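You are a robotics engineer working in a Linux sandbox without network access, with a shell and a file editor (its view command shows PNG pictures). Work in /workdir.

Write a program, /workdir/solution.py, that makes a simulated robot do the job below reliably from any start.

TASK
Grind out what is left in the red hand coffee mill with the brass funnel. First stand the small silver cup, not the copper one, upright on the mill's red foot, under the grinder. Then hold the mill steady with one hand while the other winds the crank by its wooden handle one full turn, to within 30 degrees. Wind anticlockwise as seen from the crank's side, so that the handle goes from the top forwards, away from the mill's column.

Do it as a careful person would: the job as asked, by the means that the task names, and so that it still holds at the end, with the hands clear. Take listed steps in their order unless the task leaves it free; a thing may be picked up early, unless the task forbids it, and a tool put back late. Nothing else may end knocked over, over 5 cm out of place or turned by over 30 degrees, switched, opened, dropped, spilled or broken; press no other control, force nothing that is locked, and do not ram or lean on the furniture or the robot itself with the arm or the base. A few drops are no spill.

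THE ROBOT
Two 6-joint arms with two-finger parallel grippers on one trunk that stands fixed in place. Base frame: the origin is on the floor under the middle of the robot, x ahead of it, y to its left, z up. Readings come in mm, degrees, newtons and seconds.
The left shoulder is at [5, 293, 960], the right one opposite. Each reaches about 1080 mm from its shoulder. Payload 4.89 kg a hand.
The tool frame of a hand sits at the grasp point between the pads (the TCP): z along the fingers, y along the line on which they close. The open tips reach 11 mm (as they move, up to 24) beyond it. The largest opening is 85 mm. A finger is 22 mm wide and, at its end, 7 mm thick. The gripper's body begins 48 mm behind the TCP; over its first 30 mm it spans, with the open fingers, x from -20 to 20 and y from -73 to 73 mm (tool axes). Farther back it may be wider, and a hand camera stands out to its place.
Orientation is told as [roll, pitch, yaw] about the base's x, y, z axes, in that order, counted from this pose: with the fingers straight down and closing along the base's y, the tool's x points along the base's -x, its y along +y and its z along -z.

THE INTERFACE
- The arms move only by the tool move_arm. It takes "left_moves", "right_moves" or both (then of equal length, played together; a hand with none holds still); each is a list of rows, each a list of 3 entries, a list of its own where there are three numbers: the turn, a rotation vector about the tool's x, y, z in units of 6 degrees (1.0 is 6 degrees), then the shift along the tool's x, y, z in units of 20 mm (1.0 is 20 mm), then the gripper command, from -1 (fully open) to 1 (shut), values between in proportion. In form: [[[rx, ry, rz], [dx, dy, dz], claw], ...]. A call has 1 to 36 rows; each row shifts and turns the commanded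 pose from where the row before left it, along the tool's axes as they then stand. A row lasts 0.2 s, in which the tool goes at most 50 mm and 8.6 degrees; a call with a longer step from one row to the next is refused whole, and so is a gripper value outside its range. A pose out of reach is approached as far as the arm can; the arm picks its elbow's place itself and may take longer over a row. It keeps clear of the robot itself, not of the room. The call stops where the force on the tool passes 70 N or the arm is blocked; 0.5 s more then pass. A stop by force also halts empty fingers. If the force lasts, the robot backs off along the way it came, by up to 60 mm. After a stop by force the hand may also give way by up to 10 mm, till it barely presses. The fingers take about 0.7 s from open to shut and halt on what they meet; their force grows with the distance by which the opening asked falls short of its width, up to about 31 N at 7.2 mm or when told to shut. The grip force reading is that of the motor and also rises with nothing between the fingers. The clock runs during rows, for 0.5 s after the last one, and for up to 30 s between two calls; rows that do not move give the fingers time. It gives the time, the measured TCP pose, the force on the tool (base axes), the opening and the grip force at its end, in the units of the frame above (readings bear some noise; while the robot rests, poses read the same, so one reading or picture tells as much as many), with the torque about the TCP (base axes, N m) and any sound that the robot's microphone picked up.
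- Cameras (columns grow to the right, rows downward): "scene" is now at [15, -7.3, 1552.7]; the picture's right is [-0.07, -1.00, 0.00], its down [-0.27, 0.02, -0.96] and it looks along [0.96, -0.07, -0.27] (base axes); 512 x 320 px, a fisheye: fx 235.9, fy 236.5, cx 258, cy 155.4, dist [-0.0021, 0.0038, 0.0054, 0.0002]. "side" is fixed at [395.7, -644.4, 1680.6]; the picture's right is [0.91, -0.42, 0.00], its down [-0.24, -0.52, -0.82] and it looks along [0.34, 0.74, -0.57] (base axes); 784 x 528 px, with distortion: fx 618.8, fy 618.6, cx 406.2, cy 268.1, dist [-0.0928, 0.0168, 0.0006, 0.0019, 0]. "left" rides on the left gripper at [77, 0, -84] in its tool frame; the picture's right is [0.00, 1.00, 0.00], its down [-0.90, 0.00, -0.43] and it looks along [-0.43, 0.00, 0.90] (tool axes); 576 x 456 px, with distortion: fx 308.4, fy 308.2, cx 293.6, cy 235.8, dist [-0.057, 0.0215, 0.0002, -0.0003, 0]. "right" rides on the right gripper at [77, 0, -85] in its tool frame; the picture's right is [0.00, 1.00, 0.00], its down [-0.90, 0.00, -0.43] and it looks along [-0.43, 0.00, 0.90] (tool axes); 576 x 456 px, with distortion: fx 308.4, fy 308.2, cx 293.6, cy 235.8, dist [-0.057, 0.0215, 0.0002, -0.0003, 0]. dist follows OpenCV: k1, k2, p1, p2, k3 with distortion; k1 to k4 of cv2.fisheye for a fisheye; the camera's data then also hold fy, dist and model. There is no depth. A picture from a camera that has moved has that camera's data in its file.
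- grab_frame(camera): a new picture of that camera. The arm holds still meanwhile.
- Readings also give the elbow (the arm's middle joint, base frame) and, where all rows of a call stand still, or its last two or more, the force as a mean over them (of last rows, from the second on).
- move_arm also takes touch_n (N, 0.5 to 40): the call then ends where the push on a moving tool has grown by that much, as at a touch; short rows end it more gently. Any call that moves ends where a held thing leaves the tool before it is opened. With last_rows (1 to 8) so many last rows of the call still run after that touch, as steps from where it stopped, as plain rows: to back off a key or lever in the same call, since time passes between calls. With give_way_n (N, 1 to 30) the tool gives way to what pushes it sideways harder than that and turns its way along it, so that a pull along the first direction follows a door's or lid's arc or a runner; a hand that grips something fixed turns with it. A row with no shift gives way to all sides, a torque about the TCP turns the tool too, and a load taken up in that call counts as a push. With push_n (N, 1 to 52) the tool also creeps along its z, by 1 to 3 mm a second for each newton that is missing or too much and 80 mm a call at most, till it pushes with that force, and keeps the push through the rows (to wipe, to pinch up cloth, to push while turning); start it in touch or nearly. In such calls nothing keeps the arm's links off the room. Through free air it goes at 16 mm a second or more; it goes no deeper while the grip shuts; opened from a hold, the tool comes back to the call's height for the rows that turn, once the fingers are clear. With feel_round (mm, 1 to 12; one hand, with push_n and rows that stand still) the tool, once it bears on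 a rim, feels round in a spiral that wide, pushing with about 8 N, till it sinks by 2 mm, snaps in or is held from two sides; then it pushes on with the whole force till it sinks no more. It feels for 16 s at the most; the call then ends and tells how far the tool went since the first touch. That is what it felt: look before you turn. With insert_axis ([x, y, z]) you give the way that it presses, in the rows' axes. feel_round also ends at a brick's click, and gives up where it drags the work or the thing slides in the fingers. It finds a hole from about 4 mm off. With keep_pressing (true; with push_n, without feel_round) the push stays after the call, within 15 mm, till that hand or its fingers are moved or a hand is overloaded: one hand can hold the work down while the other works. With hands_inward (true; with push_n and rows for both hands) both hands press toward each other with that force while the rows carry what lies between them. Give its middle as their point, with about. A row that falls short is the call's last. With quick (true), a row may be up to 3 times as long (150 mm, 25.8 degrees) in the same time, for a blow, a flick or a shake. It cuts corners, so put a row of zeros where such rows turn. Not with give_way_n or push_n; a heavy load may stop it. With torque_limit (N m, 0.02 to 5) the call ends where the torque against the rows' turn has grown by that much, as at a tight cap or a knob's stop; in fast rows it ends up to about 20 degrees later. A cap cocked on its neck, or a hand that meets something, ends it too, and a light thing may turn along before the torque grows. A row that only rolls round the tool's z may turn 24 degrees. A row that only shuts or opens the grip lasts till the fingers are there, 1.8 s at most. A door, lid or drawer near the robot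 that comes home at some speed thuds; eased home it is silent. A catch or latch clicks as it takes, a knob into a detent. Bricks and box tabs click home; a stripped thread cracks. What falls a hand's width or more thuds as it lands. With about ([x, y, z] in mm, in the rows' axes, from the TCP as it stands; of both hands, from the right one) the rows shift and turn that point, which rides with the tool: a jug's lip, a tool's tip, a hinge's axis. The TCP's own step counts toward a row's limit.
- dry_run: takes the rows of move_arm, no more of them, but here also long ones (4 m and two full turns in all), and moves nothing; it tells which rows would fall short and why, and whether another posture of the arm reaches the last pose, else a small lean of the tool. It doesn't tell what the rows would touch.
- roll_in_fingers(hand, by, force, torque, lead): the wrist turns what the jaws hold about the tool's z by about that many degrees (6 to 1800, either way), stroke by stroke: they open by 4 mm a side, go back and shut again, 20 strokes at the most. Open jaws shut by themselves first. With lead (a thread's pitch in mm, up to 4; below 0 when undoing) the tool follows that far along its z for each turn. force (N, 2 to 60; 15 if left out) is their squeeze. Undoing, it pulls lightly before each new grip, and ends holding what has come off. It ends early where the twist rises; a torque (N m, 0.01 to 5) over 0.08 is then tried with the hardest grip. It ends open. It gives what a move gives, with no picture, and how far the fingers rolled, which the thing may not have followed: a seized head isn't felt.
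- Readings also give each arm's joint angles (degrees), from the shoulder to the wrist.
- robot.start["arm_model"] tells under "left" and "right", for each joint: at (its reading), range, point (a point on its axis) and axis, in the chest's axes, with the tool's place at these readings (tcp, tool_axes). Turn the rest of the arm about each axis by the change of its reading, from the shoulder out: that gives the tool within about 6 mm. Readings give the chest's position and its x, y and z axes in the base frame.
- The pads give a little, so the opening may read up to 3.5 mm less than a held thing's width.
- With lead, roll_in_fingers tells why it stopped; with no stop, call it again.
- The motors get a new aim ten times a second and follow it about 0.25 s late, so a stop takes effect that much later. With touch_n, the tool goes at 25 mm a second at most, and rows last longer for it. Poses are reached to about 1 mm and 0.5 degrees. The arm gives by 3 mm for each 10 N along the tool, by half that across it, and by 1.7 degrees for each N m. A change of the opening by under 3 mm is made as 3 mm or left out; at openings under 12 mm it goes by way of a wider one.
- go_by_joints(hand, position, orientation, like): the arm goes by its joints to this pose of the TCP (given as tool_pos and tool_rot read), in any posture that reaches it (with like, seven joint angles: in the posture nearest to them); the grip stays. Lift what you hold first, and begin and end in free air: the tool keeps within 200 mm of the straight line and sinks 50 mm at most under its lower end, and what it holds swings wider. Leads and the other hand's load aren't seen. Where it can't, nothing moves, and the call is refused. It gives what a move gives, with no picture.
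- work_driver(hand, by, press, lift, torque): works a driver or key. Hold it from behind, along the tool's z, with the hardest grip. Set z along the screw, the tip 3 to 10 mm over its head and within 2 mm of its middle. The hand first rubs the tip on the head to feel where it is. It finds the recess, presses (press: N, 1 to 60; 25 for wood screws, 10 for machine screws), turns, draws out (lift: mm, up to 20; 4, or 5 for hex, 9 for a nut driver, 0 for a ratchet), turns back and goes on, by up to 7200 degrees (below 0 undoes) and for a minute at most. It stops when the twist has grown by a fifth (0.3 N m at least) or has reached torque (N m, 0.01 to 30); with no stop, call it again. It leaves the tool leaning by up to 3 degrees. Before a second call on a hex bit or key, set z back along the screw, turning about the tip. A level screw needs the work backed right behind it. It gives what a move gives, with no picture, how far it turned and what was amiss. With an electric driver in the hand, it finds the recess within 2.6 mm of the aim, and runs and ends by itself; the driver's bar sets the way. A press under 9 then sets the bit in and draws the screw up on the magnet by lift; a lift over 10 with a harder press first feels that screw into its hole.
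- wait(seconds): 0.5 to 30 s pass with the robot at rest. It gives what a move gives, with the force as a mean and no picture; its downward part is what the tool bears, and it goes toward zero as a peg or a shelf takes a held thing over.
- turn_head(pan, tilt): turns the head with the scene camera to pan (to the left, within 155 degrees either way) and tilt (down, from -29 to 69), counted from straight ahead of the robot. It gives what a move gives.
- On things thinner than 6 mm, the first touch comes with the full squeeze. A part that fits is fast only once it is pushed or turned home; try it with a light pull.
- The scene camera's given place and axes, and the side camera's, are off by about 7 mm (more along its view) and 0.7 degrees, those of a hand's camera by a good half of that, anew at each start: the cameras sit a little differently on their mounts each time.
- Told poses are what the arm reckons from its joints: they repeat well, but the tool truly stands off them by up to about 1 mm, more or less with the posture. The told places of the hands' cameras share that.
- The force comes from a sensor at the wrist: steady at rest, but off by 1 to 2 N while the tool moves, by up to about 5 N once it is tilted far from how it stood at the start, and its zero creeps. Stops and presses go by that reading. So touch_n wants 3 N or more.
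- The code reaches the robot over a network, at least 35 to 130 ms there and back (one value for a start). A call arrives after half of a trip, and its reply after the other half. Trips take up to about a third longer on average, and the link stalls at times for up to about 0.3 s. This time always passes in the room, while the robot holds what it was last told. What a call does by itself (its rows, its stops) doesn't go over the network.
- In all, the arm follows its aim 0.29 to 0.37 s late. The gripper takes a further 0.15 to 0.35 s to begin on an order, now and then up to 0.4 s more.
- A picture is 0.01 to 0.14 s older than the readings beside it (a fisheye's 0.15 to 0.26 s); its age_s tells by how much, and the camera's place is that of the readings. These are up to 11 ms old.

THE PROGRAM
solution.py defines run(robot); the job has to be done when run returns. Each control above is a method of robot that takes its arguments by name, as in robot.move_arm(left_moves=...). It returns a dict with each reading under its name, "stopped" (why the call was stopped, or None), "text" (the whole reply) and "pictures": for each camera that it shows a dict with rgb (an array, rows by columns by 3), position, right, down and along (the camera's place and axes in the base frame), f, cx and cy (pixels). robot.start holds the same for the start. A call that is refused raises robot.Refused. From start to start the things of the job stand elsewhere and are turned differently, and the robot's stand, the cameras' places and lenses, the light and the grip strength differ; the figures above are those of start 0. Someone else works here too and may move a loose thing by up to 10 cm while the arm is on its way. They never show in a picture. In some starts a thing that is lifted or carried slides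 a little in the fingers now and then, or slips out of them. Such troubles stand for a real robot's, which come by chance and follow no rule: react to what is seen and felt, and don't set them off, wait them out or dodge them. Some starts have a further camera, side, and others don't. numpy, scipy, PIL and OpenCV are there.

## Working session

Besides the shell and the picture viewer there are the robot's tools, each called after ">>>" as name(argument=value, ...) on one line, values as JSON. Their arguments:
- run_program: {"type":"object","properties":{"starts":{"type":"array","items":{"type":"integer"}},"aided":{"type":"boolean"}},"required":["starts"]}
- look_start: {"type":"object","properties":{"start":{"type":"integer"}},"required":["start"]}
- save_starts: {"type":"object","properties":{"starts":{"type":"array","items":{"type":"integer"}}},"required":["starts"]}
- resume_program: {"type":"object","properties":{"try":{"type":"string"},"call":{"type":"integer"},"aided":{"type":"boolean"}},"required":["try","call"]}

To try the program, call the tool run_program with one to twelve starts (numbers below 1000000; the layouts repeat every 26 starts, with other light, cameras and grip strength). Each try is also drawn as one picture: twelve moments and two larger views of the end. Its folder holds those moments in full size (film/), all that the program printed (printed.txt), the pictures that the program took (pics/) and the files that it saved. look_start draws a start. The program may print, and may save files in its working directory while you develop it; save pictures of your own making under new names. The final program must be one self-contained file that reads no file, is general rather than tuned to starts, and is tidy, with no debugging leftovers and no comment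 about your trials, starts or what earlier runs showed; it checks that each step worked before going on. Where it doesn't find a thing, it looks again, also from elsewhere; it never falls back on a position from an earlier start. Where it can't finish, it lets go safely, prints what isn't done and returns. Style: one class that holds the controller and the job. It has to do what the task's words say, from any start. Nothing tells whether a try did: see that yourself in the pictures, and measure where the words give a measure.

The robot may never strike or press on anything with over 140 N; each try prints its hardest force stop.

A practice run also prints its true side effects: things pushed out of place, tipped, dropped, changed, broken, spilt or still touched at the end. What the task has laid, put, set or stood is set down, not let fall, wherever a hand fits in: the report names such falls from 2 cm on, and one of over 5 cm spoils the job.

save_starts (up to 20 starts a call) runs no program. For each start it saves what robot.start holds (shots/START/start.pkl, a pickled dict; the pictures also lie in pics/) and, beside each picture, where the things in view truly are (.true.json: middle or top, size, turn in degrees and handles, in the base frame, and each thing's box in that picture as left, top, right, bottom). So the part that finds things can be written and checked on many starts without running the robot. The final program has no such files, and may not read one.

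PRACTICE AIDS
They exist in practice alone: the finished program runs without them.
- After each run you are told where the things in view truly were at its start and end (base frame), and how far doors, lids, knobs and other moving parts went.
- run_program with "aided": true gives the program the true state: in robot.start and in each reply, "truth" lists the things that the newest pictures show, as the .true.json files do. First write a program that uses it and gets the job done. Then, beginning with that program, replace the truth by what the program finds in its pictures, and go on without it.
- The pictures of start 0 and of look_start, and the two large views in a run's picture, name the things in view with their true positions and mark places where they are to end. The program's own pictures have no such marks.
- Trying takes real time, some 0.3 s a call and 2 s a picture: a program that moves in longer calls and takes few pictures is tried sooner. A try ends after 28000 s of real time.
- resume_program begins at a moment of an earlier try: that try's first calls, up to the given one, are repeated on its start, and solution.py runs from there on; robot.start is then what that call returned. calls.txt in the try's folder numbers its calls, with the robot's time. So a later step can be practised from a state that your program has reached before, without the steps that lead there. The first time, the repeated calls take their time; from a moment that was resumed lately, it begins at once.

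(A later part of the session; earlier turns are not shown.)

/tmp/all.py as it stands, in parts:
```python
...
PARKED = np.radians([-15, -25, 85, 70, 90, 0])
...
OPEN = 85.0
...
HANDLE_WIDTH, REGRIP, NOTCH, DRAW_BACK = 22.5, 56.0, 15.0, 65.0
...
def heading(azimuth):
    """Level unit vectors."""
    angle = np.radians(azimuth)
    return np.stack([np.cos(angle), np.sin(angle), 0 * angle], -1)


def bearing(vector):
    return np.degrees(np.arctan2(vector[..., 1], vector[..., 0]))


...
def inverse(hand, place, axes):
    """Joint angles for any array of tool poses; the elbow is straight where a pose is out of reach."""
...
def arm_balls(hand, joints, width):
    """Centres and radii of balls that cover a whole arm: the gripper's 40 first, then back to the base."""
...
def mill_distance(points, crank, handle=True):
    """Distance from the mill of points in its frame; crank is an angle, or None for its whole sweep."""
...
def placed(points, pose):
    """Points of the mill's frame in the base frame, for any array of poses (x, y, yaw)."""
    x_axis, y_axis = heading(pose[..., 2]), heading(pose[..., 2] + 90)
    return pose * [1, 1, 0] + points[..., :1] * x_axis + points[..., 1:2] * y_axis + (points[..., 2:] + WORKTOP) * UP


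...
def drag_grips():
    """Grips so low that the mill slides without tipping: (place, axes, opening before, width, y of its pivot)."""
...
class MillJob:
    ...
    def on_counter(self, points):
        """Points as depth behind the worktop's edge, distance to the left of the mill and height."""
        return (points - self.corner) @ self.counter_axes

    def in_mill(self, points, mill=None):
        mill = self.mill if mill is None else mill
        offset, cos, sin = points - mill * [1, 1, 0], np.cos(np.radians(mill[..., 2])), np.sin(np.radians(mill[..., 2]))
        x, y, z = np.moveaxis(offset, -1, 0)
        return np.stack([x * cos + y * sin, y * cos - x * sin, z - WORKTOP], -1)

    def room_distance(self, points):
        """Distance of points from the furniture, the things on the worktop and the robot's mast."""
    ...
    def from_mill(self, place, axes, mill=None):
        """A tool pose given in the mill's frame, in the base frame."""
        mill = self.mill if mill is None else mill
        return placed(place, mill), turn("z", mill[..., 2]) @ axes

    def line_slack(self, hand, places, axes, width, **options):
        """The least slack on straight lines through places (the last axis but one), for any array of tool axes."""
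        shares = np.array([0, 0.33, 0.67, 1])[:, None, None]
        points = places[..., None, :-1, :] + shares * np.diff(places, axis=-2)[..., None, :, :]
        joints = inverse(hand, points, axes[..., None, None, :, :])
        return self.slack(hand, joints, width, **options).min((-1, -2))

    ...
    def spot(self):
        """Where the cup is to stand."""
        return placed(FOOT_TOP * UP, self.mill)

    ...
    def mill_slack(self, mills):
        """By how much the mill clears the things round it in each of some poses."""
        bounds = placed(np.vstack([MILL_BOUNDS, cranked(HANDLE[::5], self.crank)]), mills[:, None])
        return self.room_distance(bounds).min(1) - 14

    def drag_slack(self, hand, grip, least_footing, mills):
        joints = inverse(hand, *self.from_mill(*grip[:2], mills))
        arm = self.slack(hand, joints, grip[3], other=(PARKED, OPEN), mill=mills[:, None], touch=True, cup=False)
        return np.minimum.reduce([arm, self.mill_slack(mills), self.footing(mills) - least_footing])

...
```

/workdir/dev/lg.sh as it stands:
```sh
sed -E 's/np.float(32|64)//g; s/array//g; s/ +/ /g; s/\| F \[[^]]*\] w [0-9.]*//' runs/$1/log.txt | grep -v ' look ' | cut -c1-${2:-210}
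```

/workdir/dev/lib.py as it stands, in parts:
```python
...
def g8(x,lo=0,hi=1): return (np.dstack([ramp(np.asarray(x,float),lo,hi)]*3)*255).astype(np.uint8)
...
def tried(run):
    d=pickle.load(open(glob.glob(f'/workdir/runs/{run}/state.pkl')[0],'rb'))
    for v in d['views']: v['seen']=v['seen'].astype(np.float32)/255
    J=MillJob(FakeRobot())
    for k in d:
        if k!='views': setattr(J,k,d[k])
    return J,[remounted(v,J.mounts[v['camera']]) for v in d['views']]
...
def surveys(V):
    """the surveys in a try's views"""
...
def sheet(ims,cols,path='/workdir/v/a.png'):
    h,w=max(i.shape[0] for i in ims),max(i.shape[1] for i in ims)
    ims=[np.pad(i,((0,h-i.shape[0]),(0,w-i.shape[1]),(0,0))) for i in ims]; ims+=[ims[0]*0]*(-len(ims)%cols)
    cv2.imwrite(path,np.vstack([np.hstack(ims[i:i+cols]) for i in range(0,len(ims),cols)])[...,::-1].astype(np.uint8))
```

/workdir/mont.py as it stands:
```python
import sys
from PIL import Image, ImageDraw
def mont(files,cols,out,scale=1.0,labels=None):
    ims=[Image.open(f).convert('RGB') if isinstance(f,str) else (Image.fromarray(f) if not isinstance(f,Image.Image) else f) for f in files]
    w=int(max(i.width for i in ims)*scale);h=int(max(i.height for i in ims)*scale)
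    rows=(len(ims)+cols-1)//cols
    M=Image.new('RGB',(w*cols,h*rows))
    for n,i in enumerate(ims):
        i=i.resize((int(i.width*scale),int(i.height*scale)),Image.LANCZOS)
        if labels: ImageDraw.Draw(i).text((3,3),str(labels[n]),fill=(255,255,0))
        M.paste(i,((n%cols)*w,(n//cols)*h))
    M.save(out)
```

View /workdir/v/a.png

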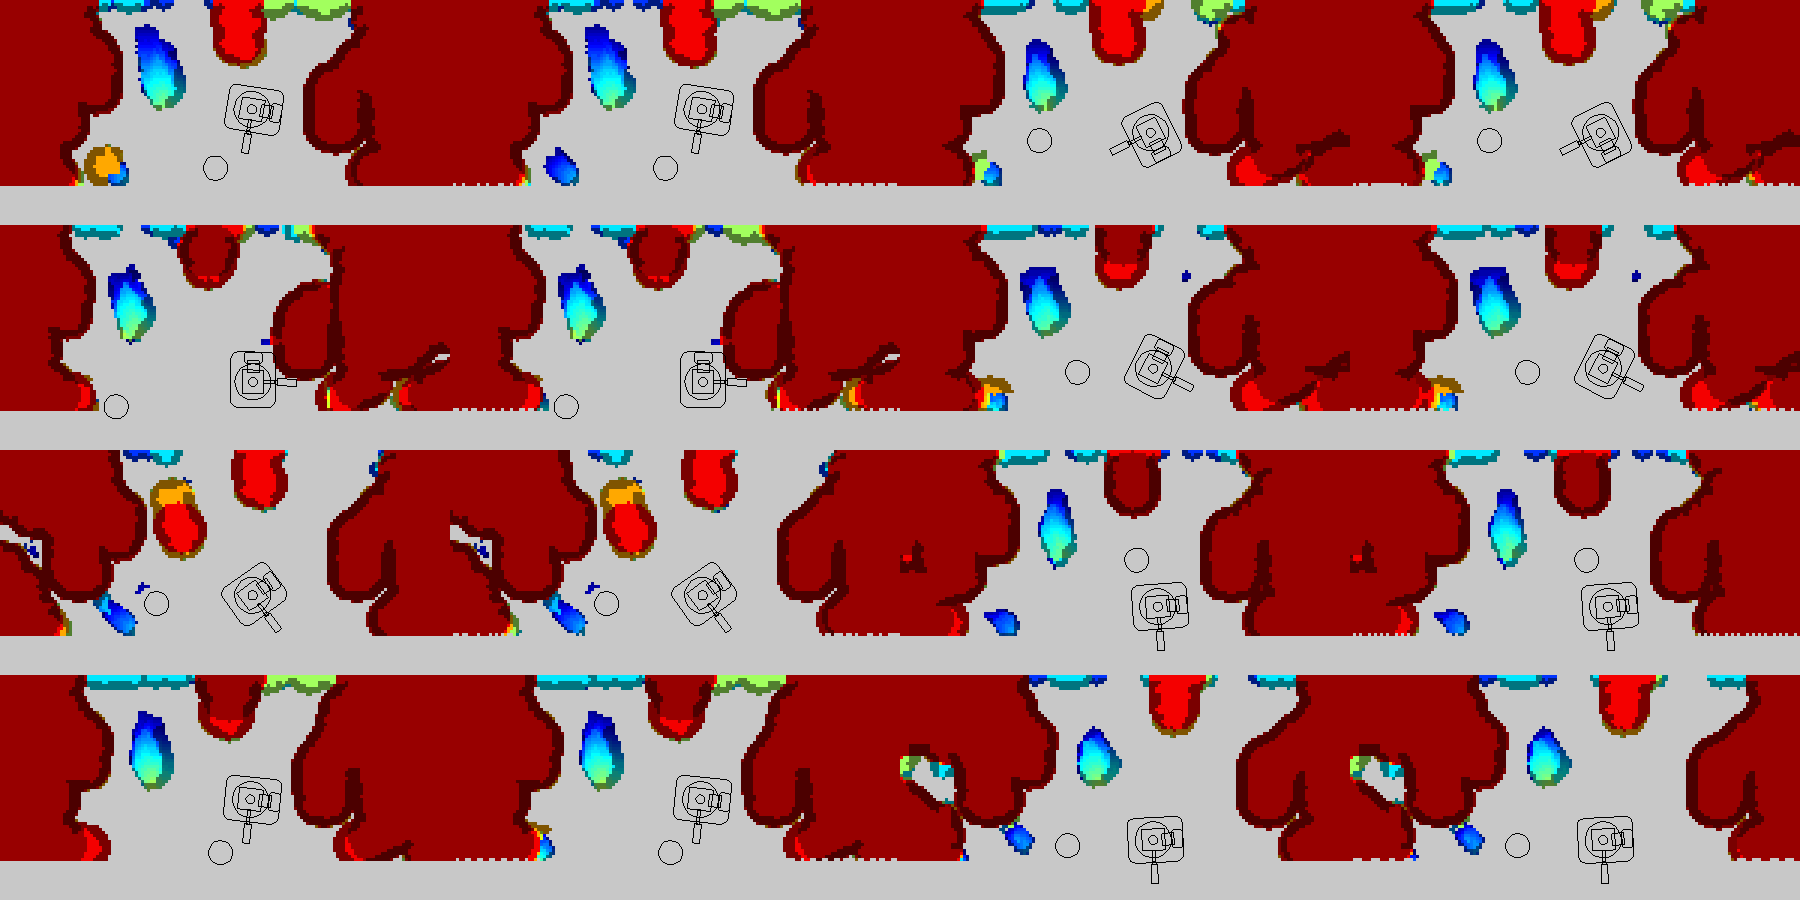

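```bash
cd /workdir && cat src/*.py dev/d2.py > solution.py && python -c "import solution"
```

```text
(no output)
```

>>> run_program(starts=[9,0,15,4,5], aided=true)

```text
start 9: the program ran to its end; ended at 515 s after 210 calls; force stops 0; side effects: none; picture: runs/023_start9/film.png
truly, at the start (base frame, mm): grounds cup middle [772.0, -608.0, 945.0], turned 1.0 degrees; coffee mill foot top [786.0, -877.0, 929.0], turned 137.0 degrees; coffee mill middle [781.0, -882.0, 1053.0], turned 137.0 degrees; coffee mill crank middle [714.0, -809.0, 1129.0], turned to -0.0 degrees (shut 0.0, open 360.0)
truly, at the end (base frame, mm): grounds cup middle [785.0, -880.0, 959.0], turned 4.0 degrees; coffee mill foot top [786.0, -877.0, 929.0], turned 137.0 degrees; coffee mill middle [781.0, -882.0, 1053.0], turned 137.0 degrees; coffee mill crank middle [714.0, -809.0, 1129.0], turned to -0.0 degrees (shut 0.0, open 360.0)
truly, parts that move: coffee mill crank turns from 0 (shut) to 360 (open) degrees: -0 at the start, -0 to -0 on the way, -0 at the end; fizz button slides from 0 (shut) to 2 (open) mm: -0 at the start, -0 to -0 on the way, -0 at the end; soda maker head slides from 0 (shut) to 41 (open) mm: 0.7 at the start, 0.7 to 0.7 on the way, 0.7 at the end; ice maker lid turns from 0 (shut) to 92 (open) degrees: -0 at the start, -0 to -0 on the way, -0 at the end; ice maker power button slides from 0 (shut) to 2 (open) mm: -0 at the start, -0 to -0 on the way, -0 at the end; frother button slides from 0 (shut) to 2 (open) mm: -0 at the start, -0 to -0 on the way, -0 at the end; tea cabinet top drawer slides from 0 (shut) to 420 (open) mm: 0 at the start, 0 to 0 on the way, 0 at the end; pod cabinet drawer slides from 0 (shut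) to 420 (open) mm: 0 at the start, 0 to 0 on the way, 0 at the end
Trouble: the mill cannot be slid to where it is needed
Trouble: the mill cannot be slid to where it is needed
Trouble: the mill cannot be slid to where it is needed
Trouble: the mill cannot be slid to where it is needed
Trouble: the mill cannot be slid to where it is needed
Trouble: the mill cannot be slid to where it is needed
Trouble: the mill cannot be slid to where it is needed
Trouble: the mill cannot be slid to where it is needed
Not done: the crank has not been wound one full turn

start 0: the program ran to its end; ended at 517 s after 226 calls; force stops 0; side effects: none; picture: runs/023_start0/film.png
truly, at the start (base frame, mm): grounds cup middle [642.0, 358.0, 945.0], turned 96.0 degrees; coffee mill foot top [728.0, -98.0, 929.0], turned -91.0 degrees; coffee mill middle [735.0, -98.0, 1053.0], turned -91.0 degrees; coffee mill crank middle [726.0, -198.0, 1129.0], turned to -0.0 degrees (shut 0.0, open 360.0)
truly, at the end (base frame, mm): grounds cup middle [718.0, -101.0, 959.0], turned 86.0 degrees; coffee mill foot top [716.0, -98.0, 929.0], turned -91.0 degrees; coffee mill middle [724.0, -98.0, 1053.0], turned -91.0 degrees; coffee mill crank middle [714.0, -198.0, 1129.0], turned to 359.9 degrees (shut 0.0, open 360.0); water pitcher middle [675.0, -417.0, 1010.0], turned -90.0 degrees
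truly, parts that move: coffee mill crank turns from 0 (shut) to 360 (open) degrees: -0 at the start, -0 to 360.1 on the way, 359.9 at the end; brewer lid turns from 0 (shut) to 95 (open) degrees: -0 at the start, -0 to -0 on the way, -0 at the end; fizz button slides from 0 (shut) to 2 (open) mm: -0 at the start, -0 to -0 on the way, -0 at the end; soda maker head slides from 0 (shut) to 41 (open) mm: 0.7 at the start, 0.7 to 0.7 on the way, 0.7 at the end; ice maker lid turns from 0 (shut) to 92 (open) degrees: -0 at the start, -0 to -0 on the way, -0 at the end; ice maker power button slides from 0 (shut) to 2 (open) mm: -0 at the start, -0 to -0 on the way, -0 at the end; frother button slides from 0 (shut) to 2 (open) mm: -0 at the start, -0 to -0 on the way, -0 at the end; pod cabinet drawer slides from 0 (shut) to 420 (open) mm: 0 at the start, 0 to 0 on the way, 0 at the end

start 15: the program ran to its end; ended at 532 s after 228 calls; force stops 0; side effects: none; picture: runs/023_start15/film.png
truly, at the start (base frame, mm): grounds cup middle [762.0, 603.0, 945.0], turned 31.0 degrees; coffee mill foot top [770.0, 349.0, 929.0], turned -118.0 degrees; coffee mill middle [777.0, 345.0, 1053.0], turned -118.0 degrees; coffee mill crank middle [723.0, 261.0, 1129.0], turned to -0.0 degrees (shut 0.0, open 360.0)
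truly, at the end (base frame, mm): grounds cup middle [770.0, 350.0, 959.0], turned 28.0 degrees; coffee mill foot top [764.0, 351.0, 929.0], turned -119.0 degrees; coffee mill middle [770.0, 347.0, 1053.0], turned -119.0 degrees; coffee mill crank middle [716.0, 264.0, 1129.0], turned to 360.1 degrees (shut 0.0, open 360.0)
truly, parts that move: coffee mill crank turns from 0 (shut) to 360 (open) degrees: -0 at the start, -0.9 to 360.1 on the way, 360.1 at the end; brewer lid turns from 0 (shut) to 95 (open) degrees: -0 at the start, -0 to -0 on the way, -0 at the end; fizz button slides from 0 (shut) to 2 (open) mm: -0 at the start, -0 to -0 on the way, -0 at the end; soda maker head slides from 0 (shut) to 41 (open) mm: 0.7 at the start, 0.7 to 0.7 on the way, 0.7 at the end; ice maker lid turns from 0 (shut) to 92 (open) degrees: -0 at the start, -0 to -0 on the way, -0 at the end; ice maker power button slides from 0 (shut) to 2 (open) mm: -0 at the start, -0 to -0 on the way, -0 at the end; frother button slides from 0 (shut) to 2 (open) mm: -0 at the start, -0 to -0 on the way, -0 at the end; tea cabinet top drawer slides from 0 (shut) to 420 (open) mm: 0 at the start, 0 to 0 on the way, 0 at the end

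start 4: the program ran to its end; ended at 716 s after 273 calls; force stops 0; side effects: none; picture: runs/023_start4/film.png
truly, at the start (base frame, mm): grounds cup middle [717.0, -540.0, 945.0], turned -28.0 degrees; coffee mill foot top [768.0, -762.0, 929.0], turned 126.0 degrees; coffee mill middle [762.0, -767.0, 1053.0], turned 126.0 degrees; coffee mill crank middle [710.0, -682.0, 1129.0], turned to -0.0 degrees (shut 0.0, open 360.0)
truly, at the end (base frame, mm): grounds cup middle [779.0, -766.0, 959.0], turned -26.0 degrees; coffee mill foot top [768.0, -762.0, 929.0], turned 126.0 degrees; coffee mill middle [761.0, -767.0, 1053.0], turned 126.0 degrees; coffee mill crank middle [708.0, -683.0, 1129.0], turned to 358.5 degrees (shut 0.0, open 360.0)
truly, parts that move: coffee mill crank turns from 0 (shut) to 360 (open) degrees: -0 at the start, -2.7 to 359.2 on the way, 358.5 at the end; brewer lid turns from 0 (shut) to 95 (open) degrees: -0 at the start, -0 to -0 on the way, -0 at the end; fizz button slides from 0 (shut) to 2 (open) mm: -0 at the start, -0 to -0 on the way, -0 at the end; soda maker head slides from 0 (shut) to 41 (open) mm: 0.7 at the start, 0.7 to 0.7 on the way, 0.7 at the end; ice maker lid turns from 0 (shut) to 92 (open) degrees: -0 at the start, -0 to -0 on the way, -0 at the end; ice maker power button slides from 0 (shut) to 2 (open) mm: -0 at the start, -0 to -0 on the way, -0 at the end; frother button slides from 0 (shut) to 2 (open) mm: -0 at the start, -0 to -0 on the way, -0 at the end; tea cabinet top drawer slides from 0 (shut) to 420 (open) mm: 0 at the start, 0 to 0 on the way, 0 at the end

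start 5: the program ran to its end; ended at 756 s after 289 calls; force stops 0; side effects: none; picture: runs/023_start5/film.png
truly, at the start (base frame, mm): grounds cup middle [779.0, -612.0, 945.0], turned 77.0 degrees; coffee mill foot top [532.0, -893.0, 929.0], turned 71.0 degrees; coffee mill middle [525.0, -891.0, 1053.0], turned 71.0 degrees; coffee mill crank middle [564.0, -799.0, 1129.0], turned to -0.0 degrees (shut 0.0, open 360.0)
truly, at the end (base frame, mm): grounds cup middle [543.0, -893.0, 959.0], turned 29.0 degrees; coffee mill foot top [536.0, -882.0, 929.0], turned 74.0 degrees; coffee mill middle [529.0, -880.0, 1053.0], turned 74.0 degrees; coffee mill crank middle [564.0, -786.0, 1129.0], turned to 359.7 degrees (shut 0.0, open 360.0)
truly, parts that move: coffee mill crank turns from 0 (shut) to 360 (open) degrees: -0 at the start, -1.4 to 359.7 on the way, 359.7 at the end; waffle iron dial turns from 0 (shut) to 90 (open) degrees: 0 at the start, 0 to 0 on the way, 0 at the end; brewer lid turns from 0 (shut) to 95 (open) degrees: -0 at the start, -0 to -0 on the way, -0 at the end; fizz button slides from 0 (shut) to 2 (open) mm: -0 at the start, -0 to -0 on the way, -0 at the end; soda maker head slides from 0 (shut) to 41 (open) mm: 0.7 at the start, 0.7 to 0.7 on the way, 0.7 at the end; ice maker lid turns from 0 (shut) to 92 (open) degrees: -0 at the start, -0 to -0 on the way, -0 at the end; ice maker power button slides from 0 (shut) to 2 (open) mm: -0 at the start, -0 to -0 on the way, -0 at the end; frother button slides from 0 (shut) to 2 (open) mm: -0 at the start, -0 to -0 on the way, -0 at the end
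```

```bash
cd /workdir && sh dev/lg.sh 023_start4 400 | grep -A1 --no-group-separator -B1 'want' | grep 'move err' | sed -E 's/move err \[[^]]*\] right \[[^]]*\]//; s/T \[[^]]*\] w [0-9.]* [0-9.]*//' | python -c "
import sys,re,numpy as np
for l in sys.stdin:
    n=list(map(float,re.findall(r'-?\d+\.?\d*',l))); t,F,c,m,yaw,cr=n[0],n[1:4],n[4:6],n[9:11],n[12],n[-1]
    a=np.radians(yaw); d=np.array(c)-m; print(t,F,yaw,np.round([d@[np.cos(a),np.sin(a)],d@[-np.sin(a),np.cos(a)]+7.5],1),cr)
"; for s in 4 5 0 15; do sh dev/lg.sh 023_start$s | grep -v '^[0-9.]* \(move\|grip\|want\|>\)' | cut -c1-170; done
```

```text
135.4 [-8.9, 6.0, 0.0] 129.0 [-3.5  0. ] 0.0
137.8 [-9.5, 5.4, -0.3] 133.0 [-3.3  1. ] 0.0
140.2 [-8.4, 5.4, -0.6] 137.0 [-3.8 -0.2] 0.0
142.7 [-10.8, 6.4, 0.1] 142.0 [-3.1  0. ] -0.0
146.9 [-10.1, -15.3, 1.4] 145.0 [-4.3 -0.4] -0.3
151.3 [-7.4, -13.7, -0.7] 149.0 [-4.8 -0. ] -0.6
155.8 [-9.4, -15.1, -0.2] 153.0 [-4.  -0.1] -0.9
160.2 [-6.9, -14.2, -0.7] 157.0 [-5.  -1.1] -1.6
165.8 [-4.0, -18.9, 0.1] 158.0 [-5.2 -1.1] -1.9
171.4 [-5.0, -19.1, 1.7] 158.0 [-6.1 -1.4] -2.3
177.0 [-4.3, -18.3, 1.5] 158.0 [-5.5 -0.1] -2.4
182.6 [-4.2, -21.3, 3.7] 158.0 [-6.8  0.4] -2.6
187.4 [9.2, -9.0, 1.0] 149.0 [-6.2  0.3] -2.6
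192.2 [6.1, -10.5, 0.3] 138.0 [-6.   0.7] -2.7
197.0 [5.9, -10.0, -0.2] 127.0 [-6.8  0.1] -2.7
201.8 [6.1, -12.0, 1.1] 115.0 [-6.  -0.7] -2.7
205.0 [17.5, 1.5, 0.8] 114.0 [-5.9 -0.8] -2.7
208.2 [18.7, 2.4, 0.5] 114.0 [-6.8 -0.4] -2.7
211.4 [15.2, 1.3, 0.3] 114.0 [-7.2 -1.3] -2.7
214.6 [16.7, 2.0, -0.2] 114.0 [-6.3 -1.7] -2.7
215.8 [14.8, 5.0, 0.1] 114.0 [-7.6 -2.2] -2.7
436.7 [7.0, 14.5, 1.8] 120.0 [-6.9 -2.4] 359.1
441.9 [7.7, 15.1, 1.4] 128.0 [-6.6 -2.6] 359.1
446.9 [6.4, 16.7, 3.0] 136.0 [-7.3 -3.7] 359.1
451.7 [5.1, 15.5, 0.7] 143.0 [-7.2 -2.9] 359.1
455.3 [8.4, 14.8, -0.5] 143.0 [-8.  -3.5] 359.1
458.9 [8.4, 14.9, -0.6] 143.0 [-7.4 -4.3] 359.1
462.5 [9.5, 14.4, -0.5] 143.0 [-8.2 -4.9] 359.1
466.1 [6.6, 17.0, 0.0] 143.0 [-7.6 -5.7] 359.1
473.3 [8.7, -8.7, 2.3] 126.0 [-7.2 -5.8] 359.2
480.5 [4.7, -10.9, 4.9] 108.0 [-7.5 -5.8] 359.2
487.7 [1.0, -14.3, 7.1] 89.0 [-6.8 -5.6] 359.2
494.9 [1.2, -6.2, 6.1] 89.0 [-6.8 -5.6] 359.2
499.7 [-15.6, 3.3, 4.5] 88.0 [-8.5 -5.8] 359.2
504.5 [-16.4, 4.4, 2.4] 88.0 [-7.5 -5.8] 359.2
509.3 [-14.7, 2.8, 3.9] 88.0 [-7.5 -5.8] 359.2
514.1 [-14.8, 3.1, 3.4] 88.0 [-7.6 -4.8] 359.2
520.1 [-1.8, 8.8, 0.7] 100.0 [-7.4 -5.4] 359.0
526.1 [-4.6, 7.6, 2.9] 114.0 [-8.3 -6.3] 358.9
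532.1 [-8.3, 6.3, 3.1] 129.0 [-8.5 -6.2] 358.8
538.1 [-8.6, 6.8, 3.9] 143.0 [-9.  -5.5] 358.8
542.9 [-10.5, 11.4, -0.6] 148.0 [-8.7 -5. ] 358.7
613.5 [11.0, 11.8, -0.7] 147.0 [-8.5 -5.2] 358.7
616.7 [12.1, 11.7, -0.3] 145.0 [-8.8 -6. ] 358.7
619.9 [12.3, 12.1, -0.4] 143.0 [-8.4 -6.3] 358.8
623.1 [12.8, 13.4, -0.1] 142.0 [-8.9 -7.1] 358.7
629.1 [3.2, -11.9, 2.5] 128.0 [-8.9 -7.1] 358.8
635.1 [-0.3, -13.2, 3.0] 113.0 [-8.5 -7.4] 358.7
641.1 [-2.5, -12.4, 0.4] 98.0 [-9.  -6.4] 358.7
647.1 [-7.7, -10.6, 1.0] 83.0 [-9.2 -7.7] 358.7
651.9 [-5.9, 7.5, 0.1] 92.0 [-9.5 -7.2] 358.7
656.9 [-7.0, 7.1, 0.3] 103.0 [-9.4 -6.7] 358.6
661.7 [-8.6, 5.5, 0.5] 115.0 [-9.9 -6.6] 358.5
666.9 [-10.1, 5.7, 0.0] 126.0 [-9.2 -6.8] 358.5
668.1 [-13.8, 3.0, -1.2] 126.0 [-9.8 -7.7] 358.5
49.2 seen [ 768.8 -763.8 125.8] 0.8333333333333334 0.0
49.2 on foot 0.0029347173 on worktop 0.5309822
49.2 stock [ 768.8 -763.8 125.8] [ 716.5 -539.3 915. ] 0.0 [ 568.9 -561.4 915. ] -44.72676045526484
49.2 ('right', 45.0, (-80.0), (-80.0), ([ 759. , -708.6, 929. ]))
62.6 cup 0.48982647 0.48982647 [ 0.7 -1.1 61. ]
86.0 cup 0.3935039 0.3935039 [-1.7 0.2 61. ]
101.1 cup 0.2531691 0.2531691 [-2.2 5.2 61. ]
101.1 [107. 169.] -12.0 78 81 92
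126.5 mill [-3.3 4.1 0.7] 0.84
264.2 seen [ 766.7 -516.1 113.2] 0.7525 -2.0
264.2 on foot 0.09364565 on worktop 0.22600545
264.2 stock [ 766.7 -516.1 113.2] [ 766.9 -520.4 929. ] 0.0 [ 568.9 -561.4 915. ] -44.72676045526484
264.2 79 right hold [ 0. 83. 110.] az-90 p15 w60 | * 0-120(psi-120 b15) 120-240(psi-180 b30) 240-300(psi135 b15) 300-360(psi135 b0) *
278.4 mill [ 4. -4.8 -3.3] 0.46
293.4 mill [ 3.1 -1.1 0.5] 0.4
412.3 seen [ 766.9 -516.1 112.7] 0.7506038647342995 359.28467091963654
412.3 on foot 0.09303256 on worktop 0.24435036
412.3 stock [ 766.9 -516.1 112.7] [ 767.7 -520. 929. ] 359.28467091963654 [ 568.9 -561.4 915. ] -44.72676045526484
424.9 mill [-3. 3.8 1.4] 0.82
590.1 seen [ 753.6 -723.4 148.2] 0.8230719377835386 359.28467091963654
590.1 on foot 0.3561414 on worktop 0.20446448
590.1 stock [ 753.6 -723.4 148.2] [ 760.2 -718.8 929. ] 359.28467091963654 [ 568.9 -561.4 915. ] -44.72676045526484
604.3 mill [-3.3 2.6 0.3] 0.67
715.7 seen [ 768.5 -764. 126. ] 0.818297331639136 359.28467091963654
715.7 on foot 0.2836489 on worktop 0.19610155
715.7 stock [ 768.5 -764. 126. ] [ 776.1 -761.8 929. ] 359.28467091963654 [ 568.9 -561.4 915. ] -44.72676045526484
715.7 end
59.3 seen [ 532.8 -892.3 71.5] 0.8308668076109936 -2.0
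59.3 on foot 0.024068383 on worktop 0.48664793
59.3 stock [ 532.8 -892.3 71.5] [ 775.8 -609.8 915. ] 0.0 [ 386.5 -744.5 915. ] -44.964225805041664
59.3 ('right', 36.0, (-70.0), (-120.0), ([ 560.8, -843.8, 929. ]))
73.8 cup 0.4458026 0.4458026 [ 3.1 0.2 61. ]
103.8 cup 0.3775948 0.3775948 [ 1.8 7.7 61. ]
118.8 cup 0.26871294 0.26871294 [ 1.9 5.5 61. ]
118.8 [ 84. 318.] 36.0 83 119 116
145.5 mill [-3.9 -5.9 -0.2] 0.67
301.3 seen [ 675.9 -582.2 105.5] 0.8031496062992126 -2.0
301.3 on foot 0.08650532 on worktop 0.23871604
301.3 stock [ 675.9 -582.2 105.5] [ 669.4 -585.1 929. ] 0.0 [ 386.5 -744.5 915. ] -44.964225805041664
301.3 [ 85. 342.] 0.0 83 38 24
334.8 mill [-0.7 -0.2 -0.6] 0.72
420.8 seen [ 690.9 -565.2 105.1] 0.7895833333333333 -4.0
420.8 on foot 0.09578462 on worktop 0.22423932
420.8 stock [ 690.9 -565.2 105.1] [ 685.6 -567.8 929. ] 0.0 [ 386.5 -744.5 915. ] -44.964225805041664
420.8 98 right hold [ 0. 83. 168.] az-90 p25 w60 | * 0-45(psi-105 b15) 45-75(psi-120 b30) 75-165(psi-150 b30) 165-255(psi165 b30) 255-300(psi135 b15) 300-360(psi135 b-15)
433.7 mill [-0.7 -0.4 0.4] 0.85
451.8 mill [-0.2 1.7 -0.9] 0.85
580.2 seen [ 691.9 -566.5 104.7] 0.786215698787492 358.43528501509024
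580.2 on foot 0.08920048 on worktop 0.22852154
580.2 stock [ 691.9 -566.5 104.7] [ 686.3 -570.2 929. ] 360.43528501509024 [ 386.5 -744.5 915. ] -44.964225805041664
595.6 mill [ 1.4 -5.7 1.1] 0.66
756.1 seen [ 536.7 -881.1 73.4] 0.7939669891861126 356.43528501509024
756.1 on foot 0.20805229 on worktop 0.18732719
756.1 stock [ 536.7 -881.1 73.4] [ 543.4 -886.7 929. ] 360.43528501509024 [ 386.5 -744.5 915. ] -44.964225805041664
756.1 end
53.6 seen [ 728.3 -100. 269.3] 0.7745856353591161 2.0
53.6 on foot 0.032364458 on worktop 0.5666947
53.6 stock [ 728.3 -100. 269.3] [642. 356.2 915. ] 0.0 [ 600.9 -100.7 915. ] -0.11275381040379095
53.6 ('left', 45.0, (10.0), (0.0), ([ 692.3, -100. , 929. ]))
68.9 cup 0.39264178 0.39264178 [ 3.8 0.8 61. ]
105.4 cup 0.40016413 0.40016413 [ 1.2 -0.1 61. ]
123.7 cup 0.30318335 0.30318335 [ 4.8 -1.3 61. ]
123.7 [122. 40.] -48.0 81 36 54
162.5 mill [-2.4 0.7 -0.5] 0.63
261.3 seen [715.1 -55.3 222.2] 0.7840477482365709 0.0
261.3 on foot 0.41235223 on worktop 0.34197584
261.3 stock [715.1 -55.3 222.2] [711.5 -58.3 929. ] 0.0 [ 600.9 -100.7 915. ] -0.11275381040379095
261.3 80 left hold [-38. -40. 274.] az135 p78 w6 | * 0-120(psi-135 b15) 120-240(psi-180 b30) 240-360(psi135 b15) *
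272.9 mill [0.7 0.1 1.6] 0.83
288.9 mill [ 1.5 2.4 -0.7] 0.89
400.9 seen [715.4 -55.1 222.3] 0.7577992058990357 359.8473690732569
400.9 on foot 0.420363 on worktop 0.35080093
400.9 stock [715.4 -55.1 222.3] [711.5 -59. 929. ] 359.8473690732569 [ 600.9 -100.7 915. ] -0.11275381040379095
413.8 mill [-0.9 1.2 -0.3] 0.68
516.6 seen [ 716.6 -100. 269. ] 0.7816820276497696 361.8473690732569
516.6 on foot 0.41090247 on worktop 0.33810508
516.6 stock [ 716.6 -100. 269. ] [ 716. -101.5 929. ] 359.8473690732569 [ 600.9 -100.7 915. ] -0.11275381040379095
516.6 end
57.6 seen [770.8 349.1 242.1] 0.8015267175572519 6.0
57.6 on foot 0.015683984 on worktop 0.6150008
57.6 stock [770.8 349.1 242.1] [761. 602.2 915. ] 0.0 [602.4 351.6 915. ] 0.09136471841746661
57.6 ('left', 45.0, (-30.0), (-30.0), ([739.6, 367.1, 929. ]))
72.4 cup 0.3921355 0.3921355 [-1. 2.7 61. ]
99.1 cup 0.38465324 0.38465324 [ 1.4 -1. 61. ]
112.7 cup 0.365273 0.365273 [ 4.1 -2.1 61. ]
112.7 [123. -59.] -24.0 89 38 81
132.6 mill [-0.7 0.1 -0.5] 0.81
247.9 seen [724.1 298.5 219.7] 0.7800212539851222 4.0
247.9 on foot 0.29532924 on worktop 0.21362945
247.9 stock [724.1 298.5 219.7] [725.2 297.4 929. ] 0.0 [602.4 351.6 915. ] 0.09136471841746661
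247.9 93 left hold [ 28. -48. 274.] az0 p90 w6 | * 0-105(psi-150 b15) 105-180(psi-165 b30) 180-300(psi150 b30) 300-360(psi135 b15) *
259.8 mill [-0. 0.2 0.9] 0.92
278.6 mill [ 0.2 0.3 -2.7] 0.83
396.5 seen [724.2 298.7 219.6] 0.7656765676567657 364.1298943488375
396.5 on foot 0.2964743 on worktop 0.20937613
396.5 stock [724.2 298.7 219.6] [725.3 297.7 929. ] 360.1298943488375 [602.4 351.6 915. ] 0.09136471841746661
409.2 mill [-0.1 -2. 0.1] 0.67
532.3 seen [764.4 350.9 241.6] 0.7772222222222223 366.1298943488375
532.3 on foot 0.33302978 on worktop 0.24173748
532.3 stock [764.4 350.9 241.6] [768.9 348.3 929. ] 360.1298943488375 [602.4 351.6 915. ] 0.09136471841746661
532.3 end
```

```bash
cd /workdir && cat > dev/t22.py <<'E'
exec(open('/workdir/dev/lib.py').read())
J,V=tried('023_start9'); J.cup=J.spot()
p=J.corner+J.counter_axes@[28,320,0]; goal=np.array([p[0],p[1],J.mill[2]-4]); ends=np.array([J.mill,goal])
print('mill slack',J.mill_slack(ends), J.corner@heading(-45), [ (v['camera'],J.on_counter(v['position']).round()) for v in surveys(V)[1]])
for g in drag_grips():
    place,axes,opening,_,pivot=g; way=np.array([place-DRAW_BACK*axes[:,2],place])
    print(place,round(bearing(axes[:,2])),axes[2].round(2),[round(float(J.line_slack('right',*J.from_mill(way,axes,e),opening,mill=e,other=(PARKED,OPEN),cup=False))) for e in ends], J.drag_slack('right',g,24,ends).round())
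ims=[]
for z in (30,60,90,120,150,180):
    X,Y=np.meshgrid(np.arange(-150,250,1.),np.arange(-100,300,1.),indexing='ij'); P=placed(np.stack([X,Y,0*X+z],-1),J.mill)
    im=g8(J.room_distance(P)>0); im[mill_distance(J.in_mill(P),0.)<0]=(200,0,0)
    g=drag_grips()[9]; c,r=arm_balls('right',inverse('right',*J.from_mill(*g[:2])),54); c=J.in_mill(c); im=im.copy()
    for cc,rr in zip(c,r):
        if abs(cc[2]-z)<rr: cv2.circle(im,(int(cc[1]+100),int(cc[0]+150)),int(np.sqrt(rr**2-(cc[2]-z)**2)),(0,150,255))
    ims.append(im)
sheet(ims+[cv2.resize(v['rgb'],(400,316)) for v in surveys(V)[1][-6:]],4)
E
python dev/t22.py | sed 's/np.float64//g;s/array//g'
```

```text
mill slack [ 18.48750305 107.56620026] 900.9994940562021 [('scene', ([-869.,    7.,  604.])), ('right', ([-103.,  430.,  527.])), ('right', ([-162.,  297.,  482.])), ('right', ([-98., 168., 533.])), ('right', ([-160.,   17.,  482.])), ('right', ([-160., -404.,  482.])), ('right', ([ -74., -231.,  530.])), ('right', ([-161., -124.,  483.])), ('right', ([-67.,  -1., 533.])), ('right', ([-73., 147., 532.]))]
[ 0. 83. 95.] -90 [-0.91  0.   -0.41] [-64, 11] [-64.   3.]
[ 17.  80. 100.] 180 [-0.98  0.   -0.21] [-20, -18] [-20. -18.]
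[-17.  80. 100.] 0 [-0.98  0.   -0.21] [-147, -147] [-147. -147.]
[  0. -24. 142.] 90 [-0.98  0.   -0.21] [-147, -147] [-147. -147.]
[ 0. 83. 95.] -90 [ 0.91  0.   -0.41] [-64, 11] [-64.   3.]
[ 17.  80. 100.] 180 [ 0.98  0.   -0.21] [-117, -18] [-117.  -18.]
[-17.  80. 100.] 0 [ 0.98  0.   -0.21] [-147, -147] [-147. -147.]
[  0. -24. 142.] 90 [ 0.98  0.   -0.21] [-147, -147] [-147. -147.]
[ 0. 83. 95.] -90 [-0.83  0.   -0.56] [-64, 11] [-64.   1.]
[ 17.  80. 100.] 180 [-0.93  0.   -0.37] [-4, 3] [-2.  3.]
[-17.  80. 100.] 0 [-0.93  0.   -0.37] [-147, -147] [-147. -147.]
[  0. -24. 142.] 90 [-0.93  0.   -0.37] [-147, -147] [-147. -147.]
[ 0. 83. 95.] -90 [ 0.83  0.   -0.56] [-64, 11] [-64.   1.]
[ 17.  80. 100.] 180 [ 0.93  0.   -0.37] [-110, 3] [-110.    3.]
[-17.  80. 100.] 0 [ 0.93  0.   -0.37] [-147, -147] [-147. -147.]
[  0. -24. 142.] 90 [ 0.93  0.   -0.37] [-147, -147] [-147. -147.]
```

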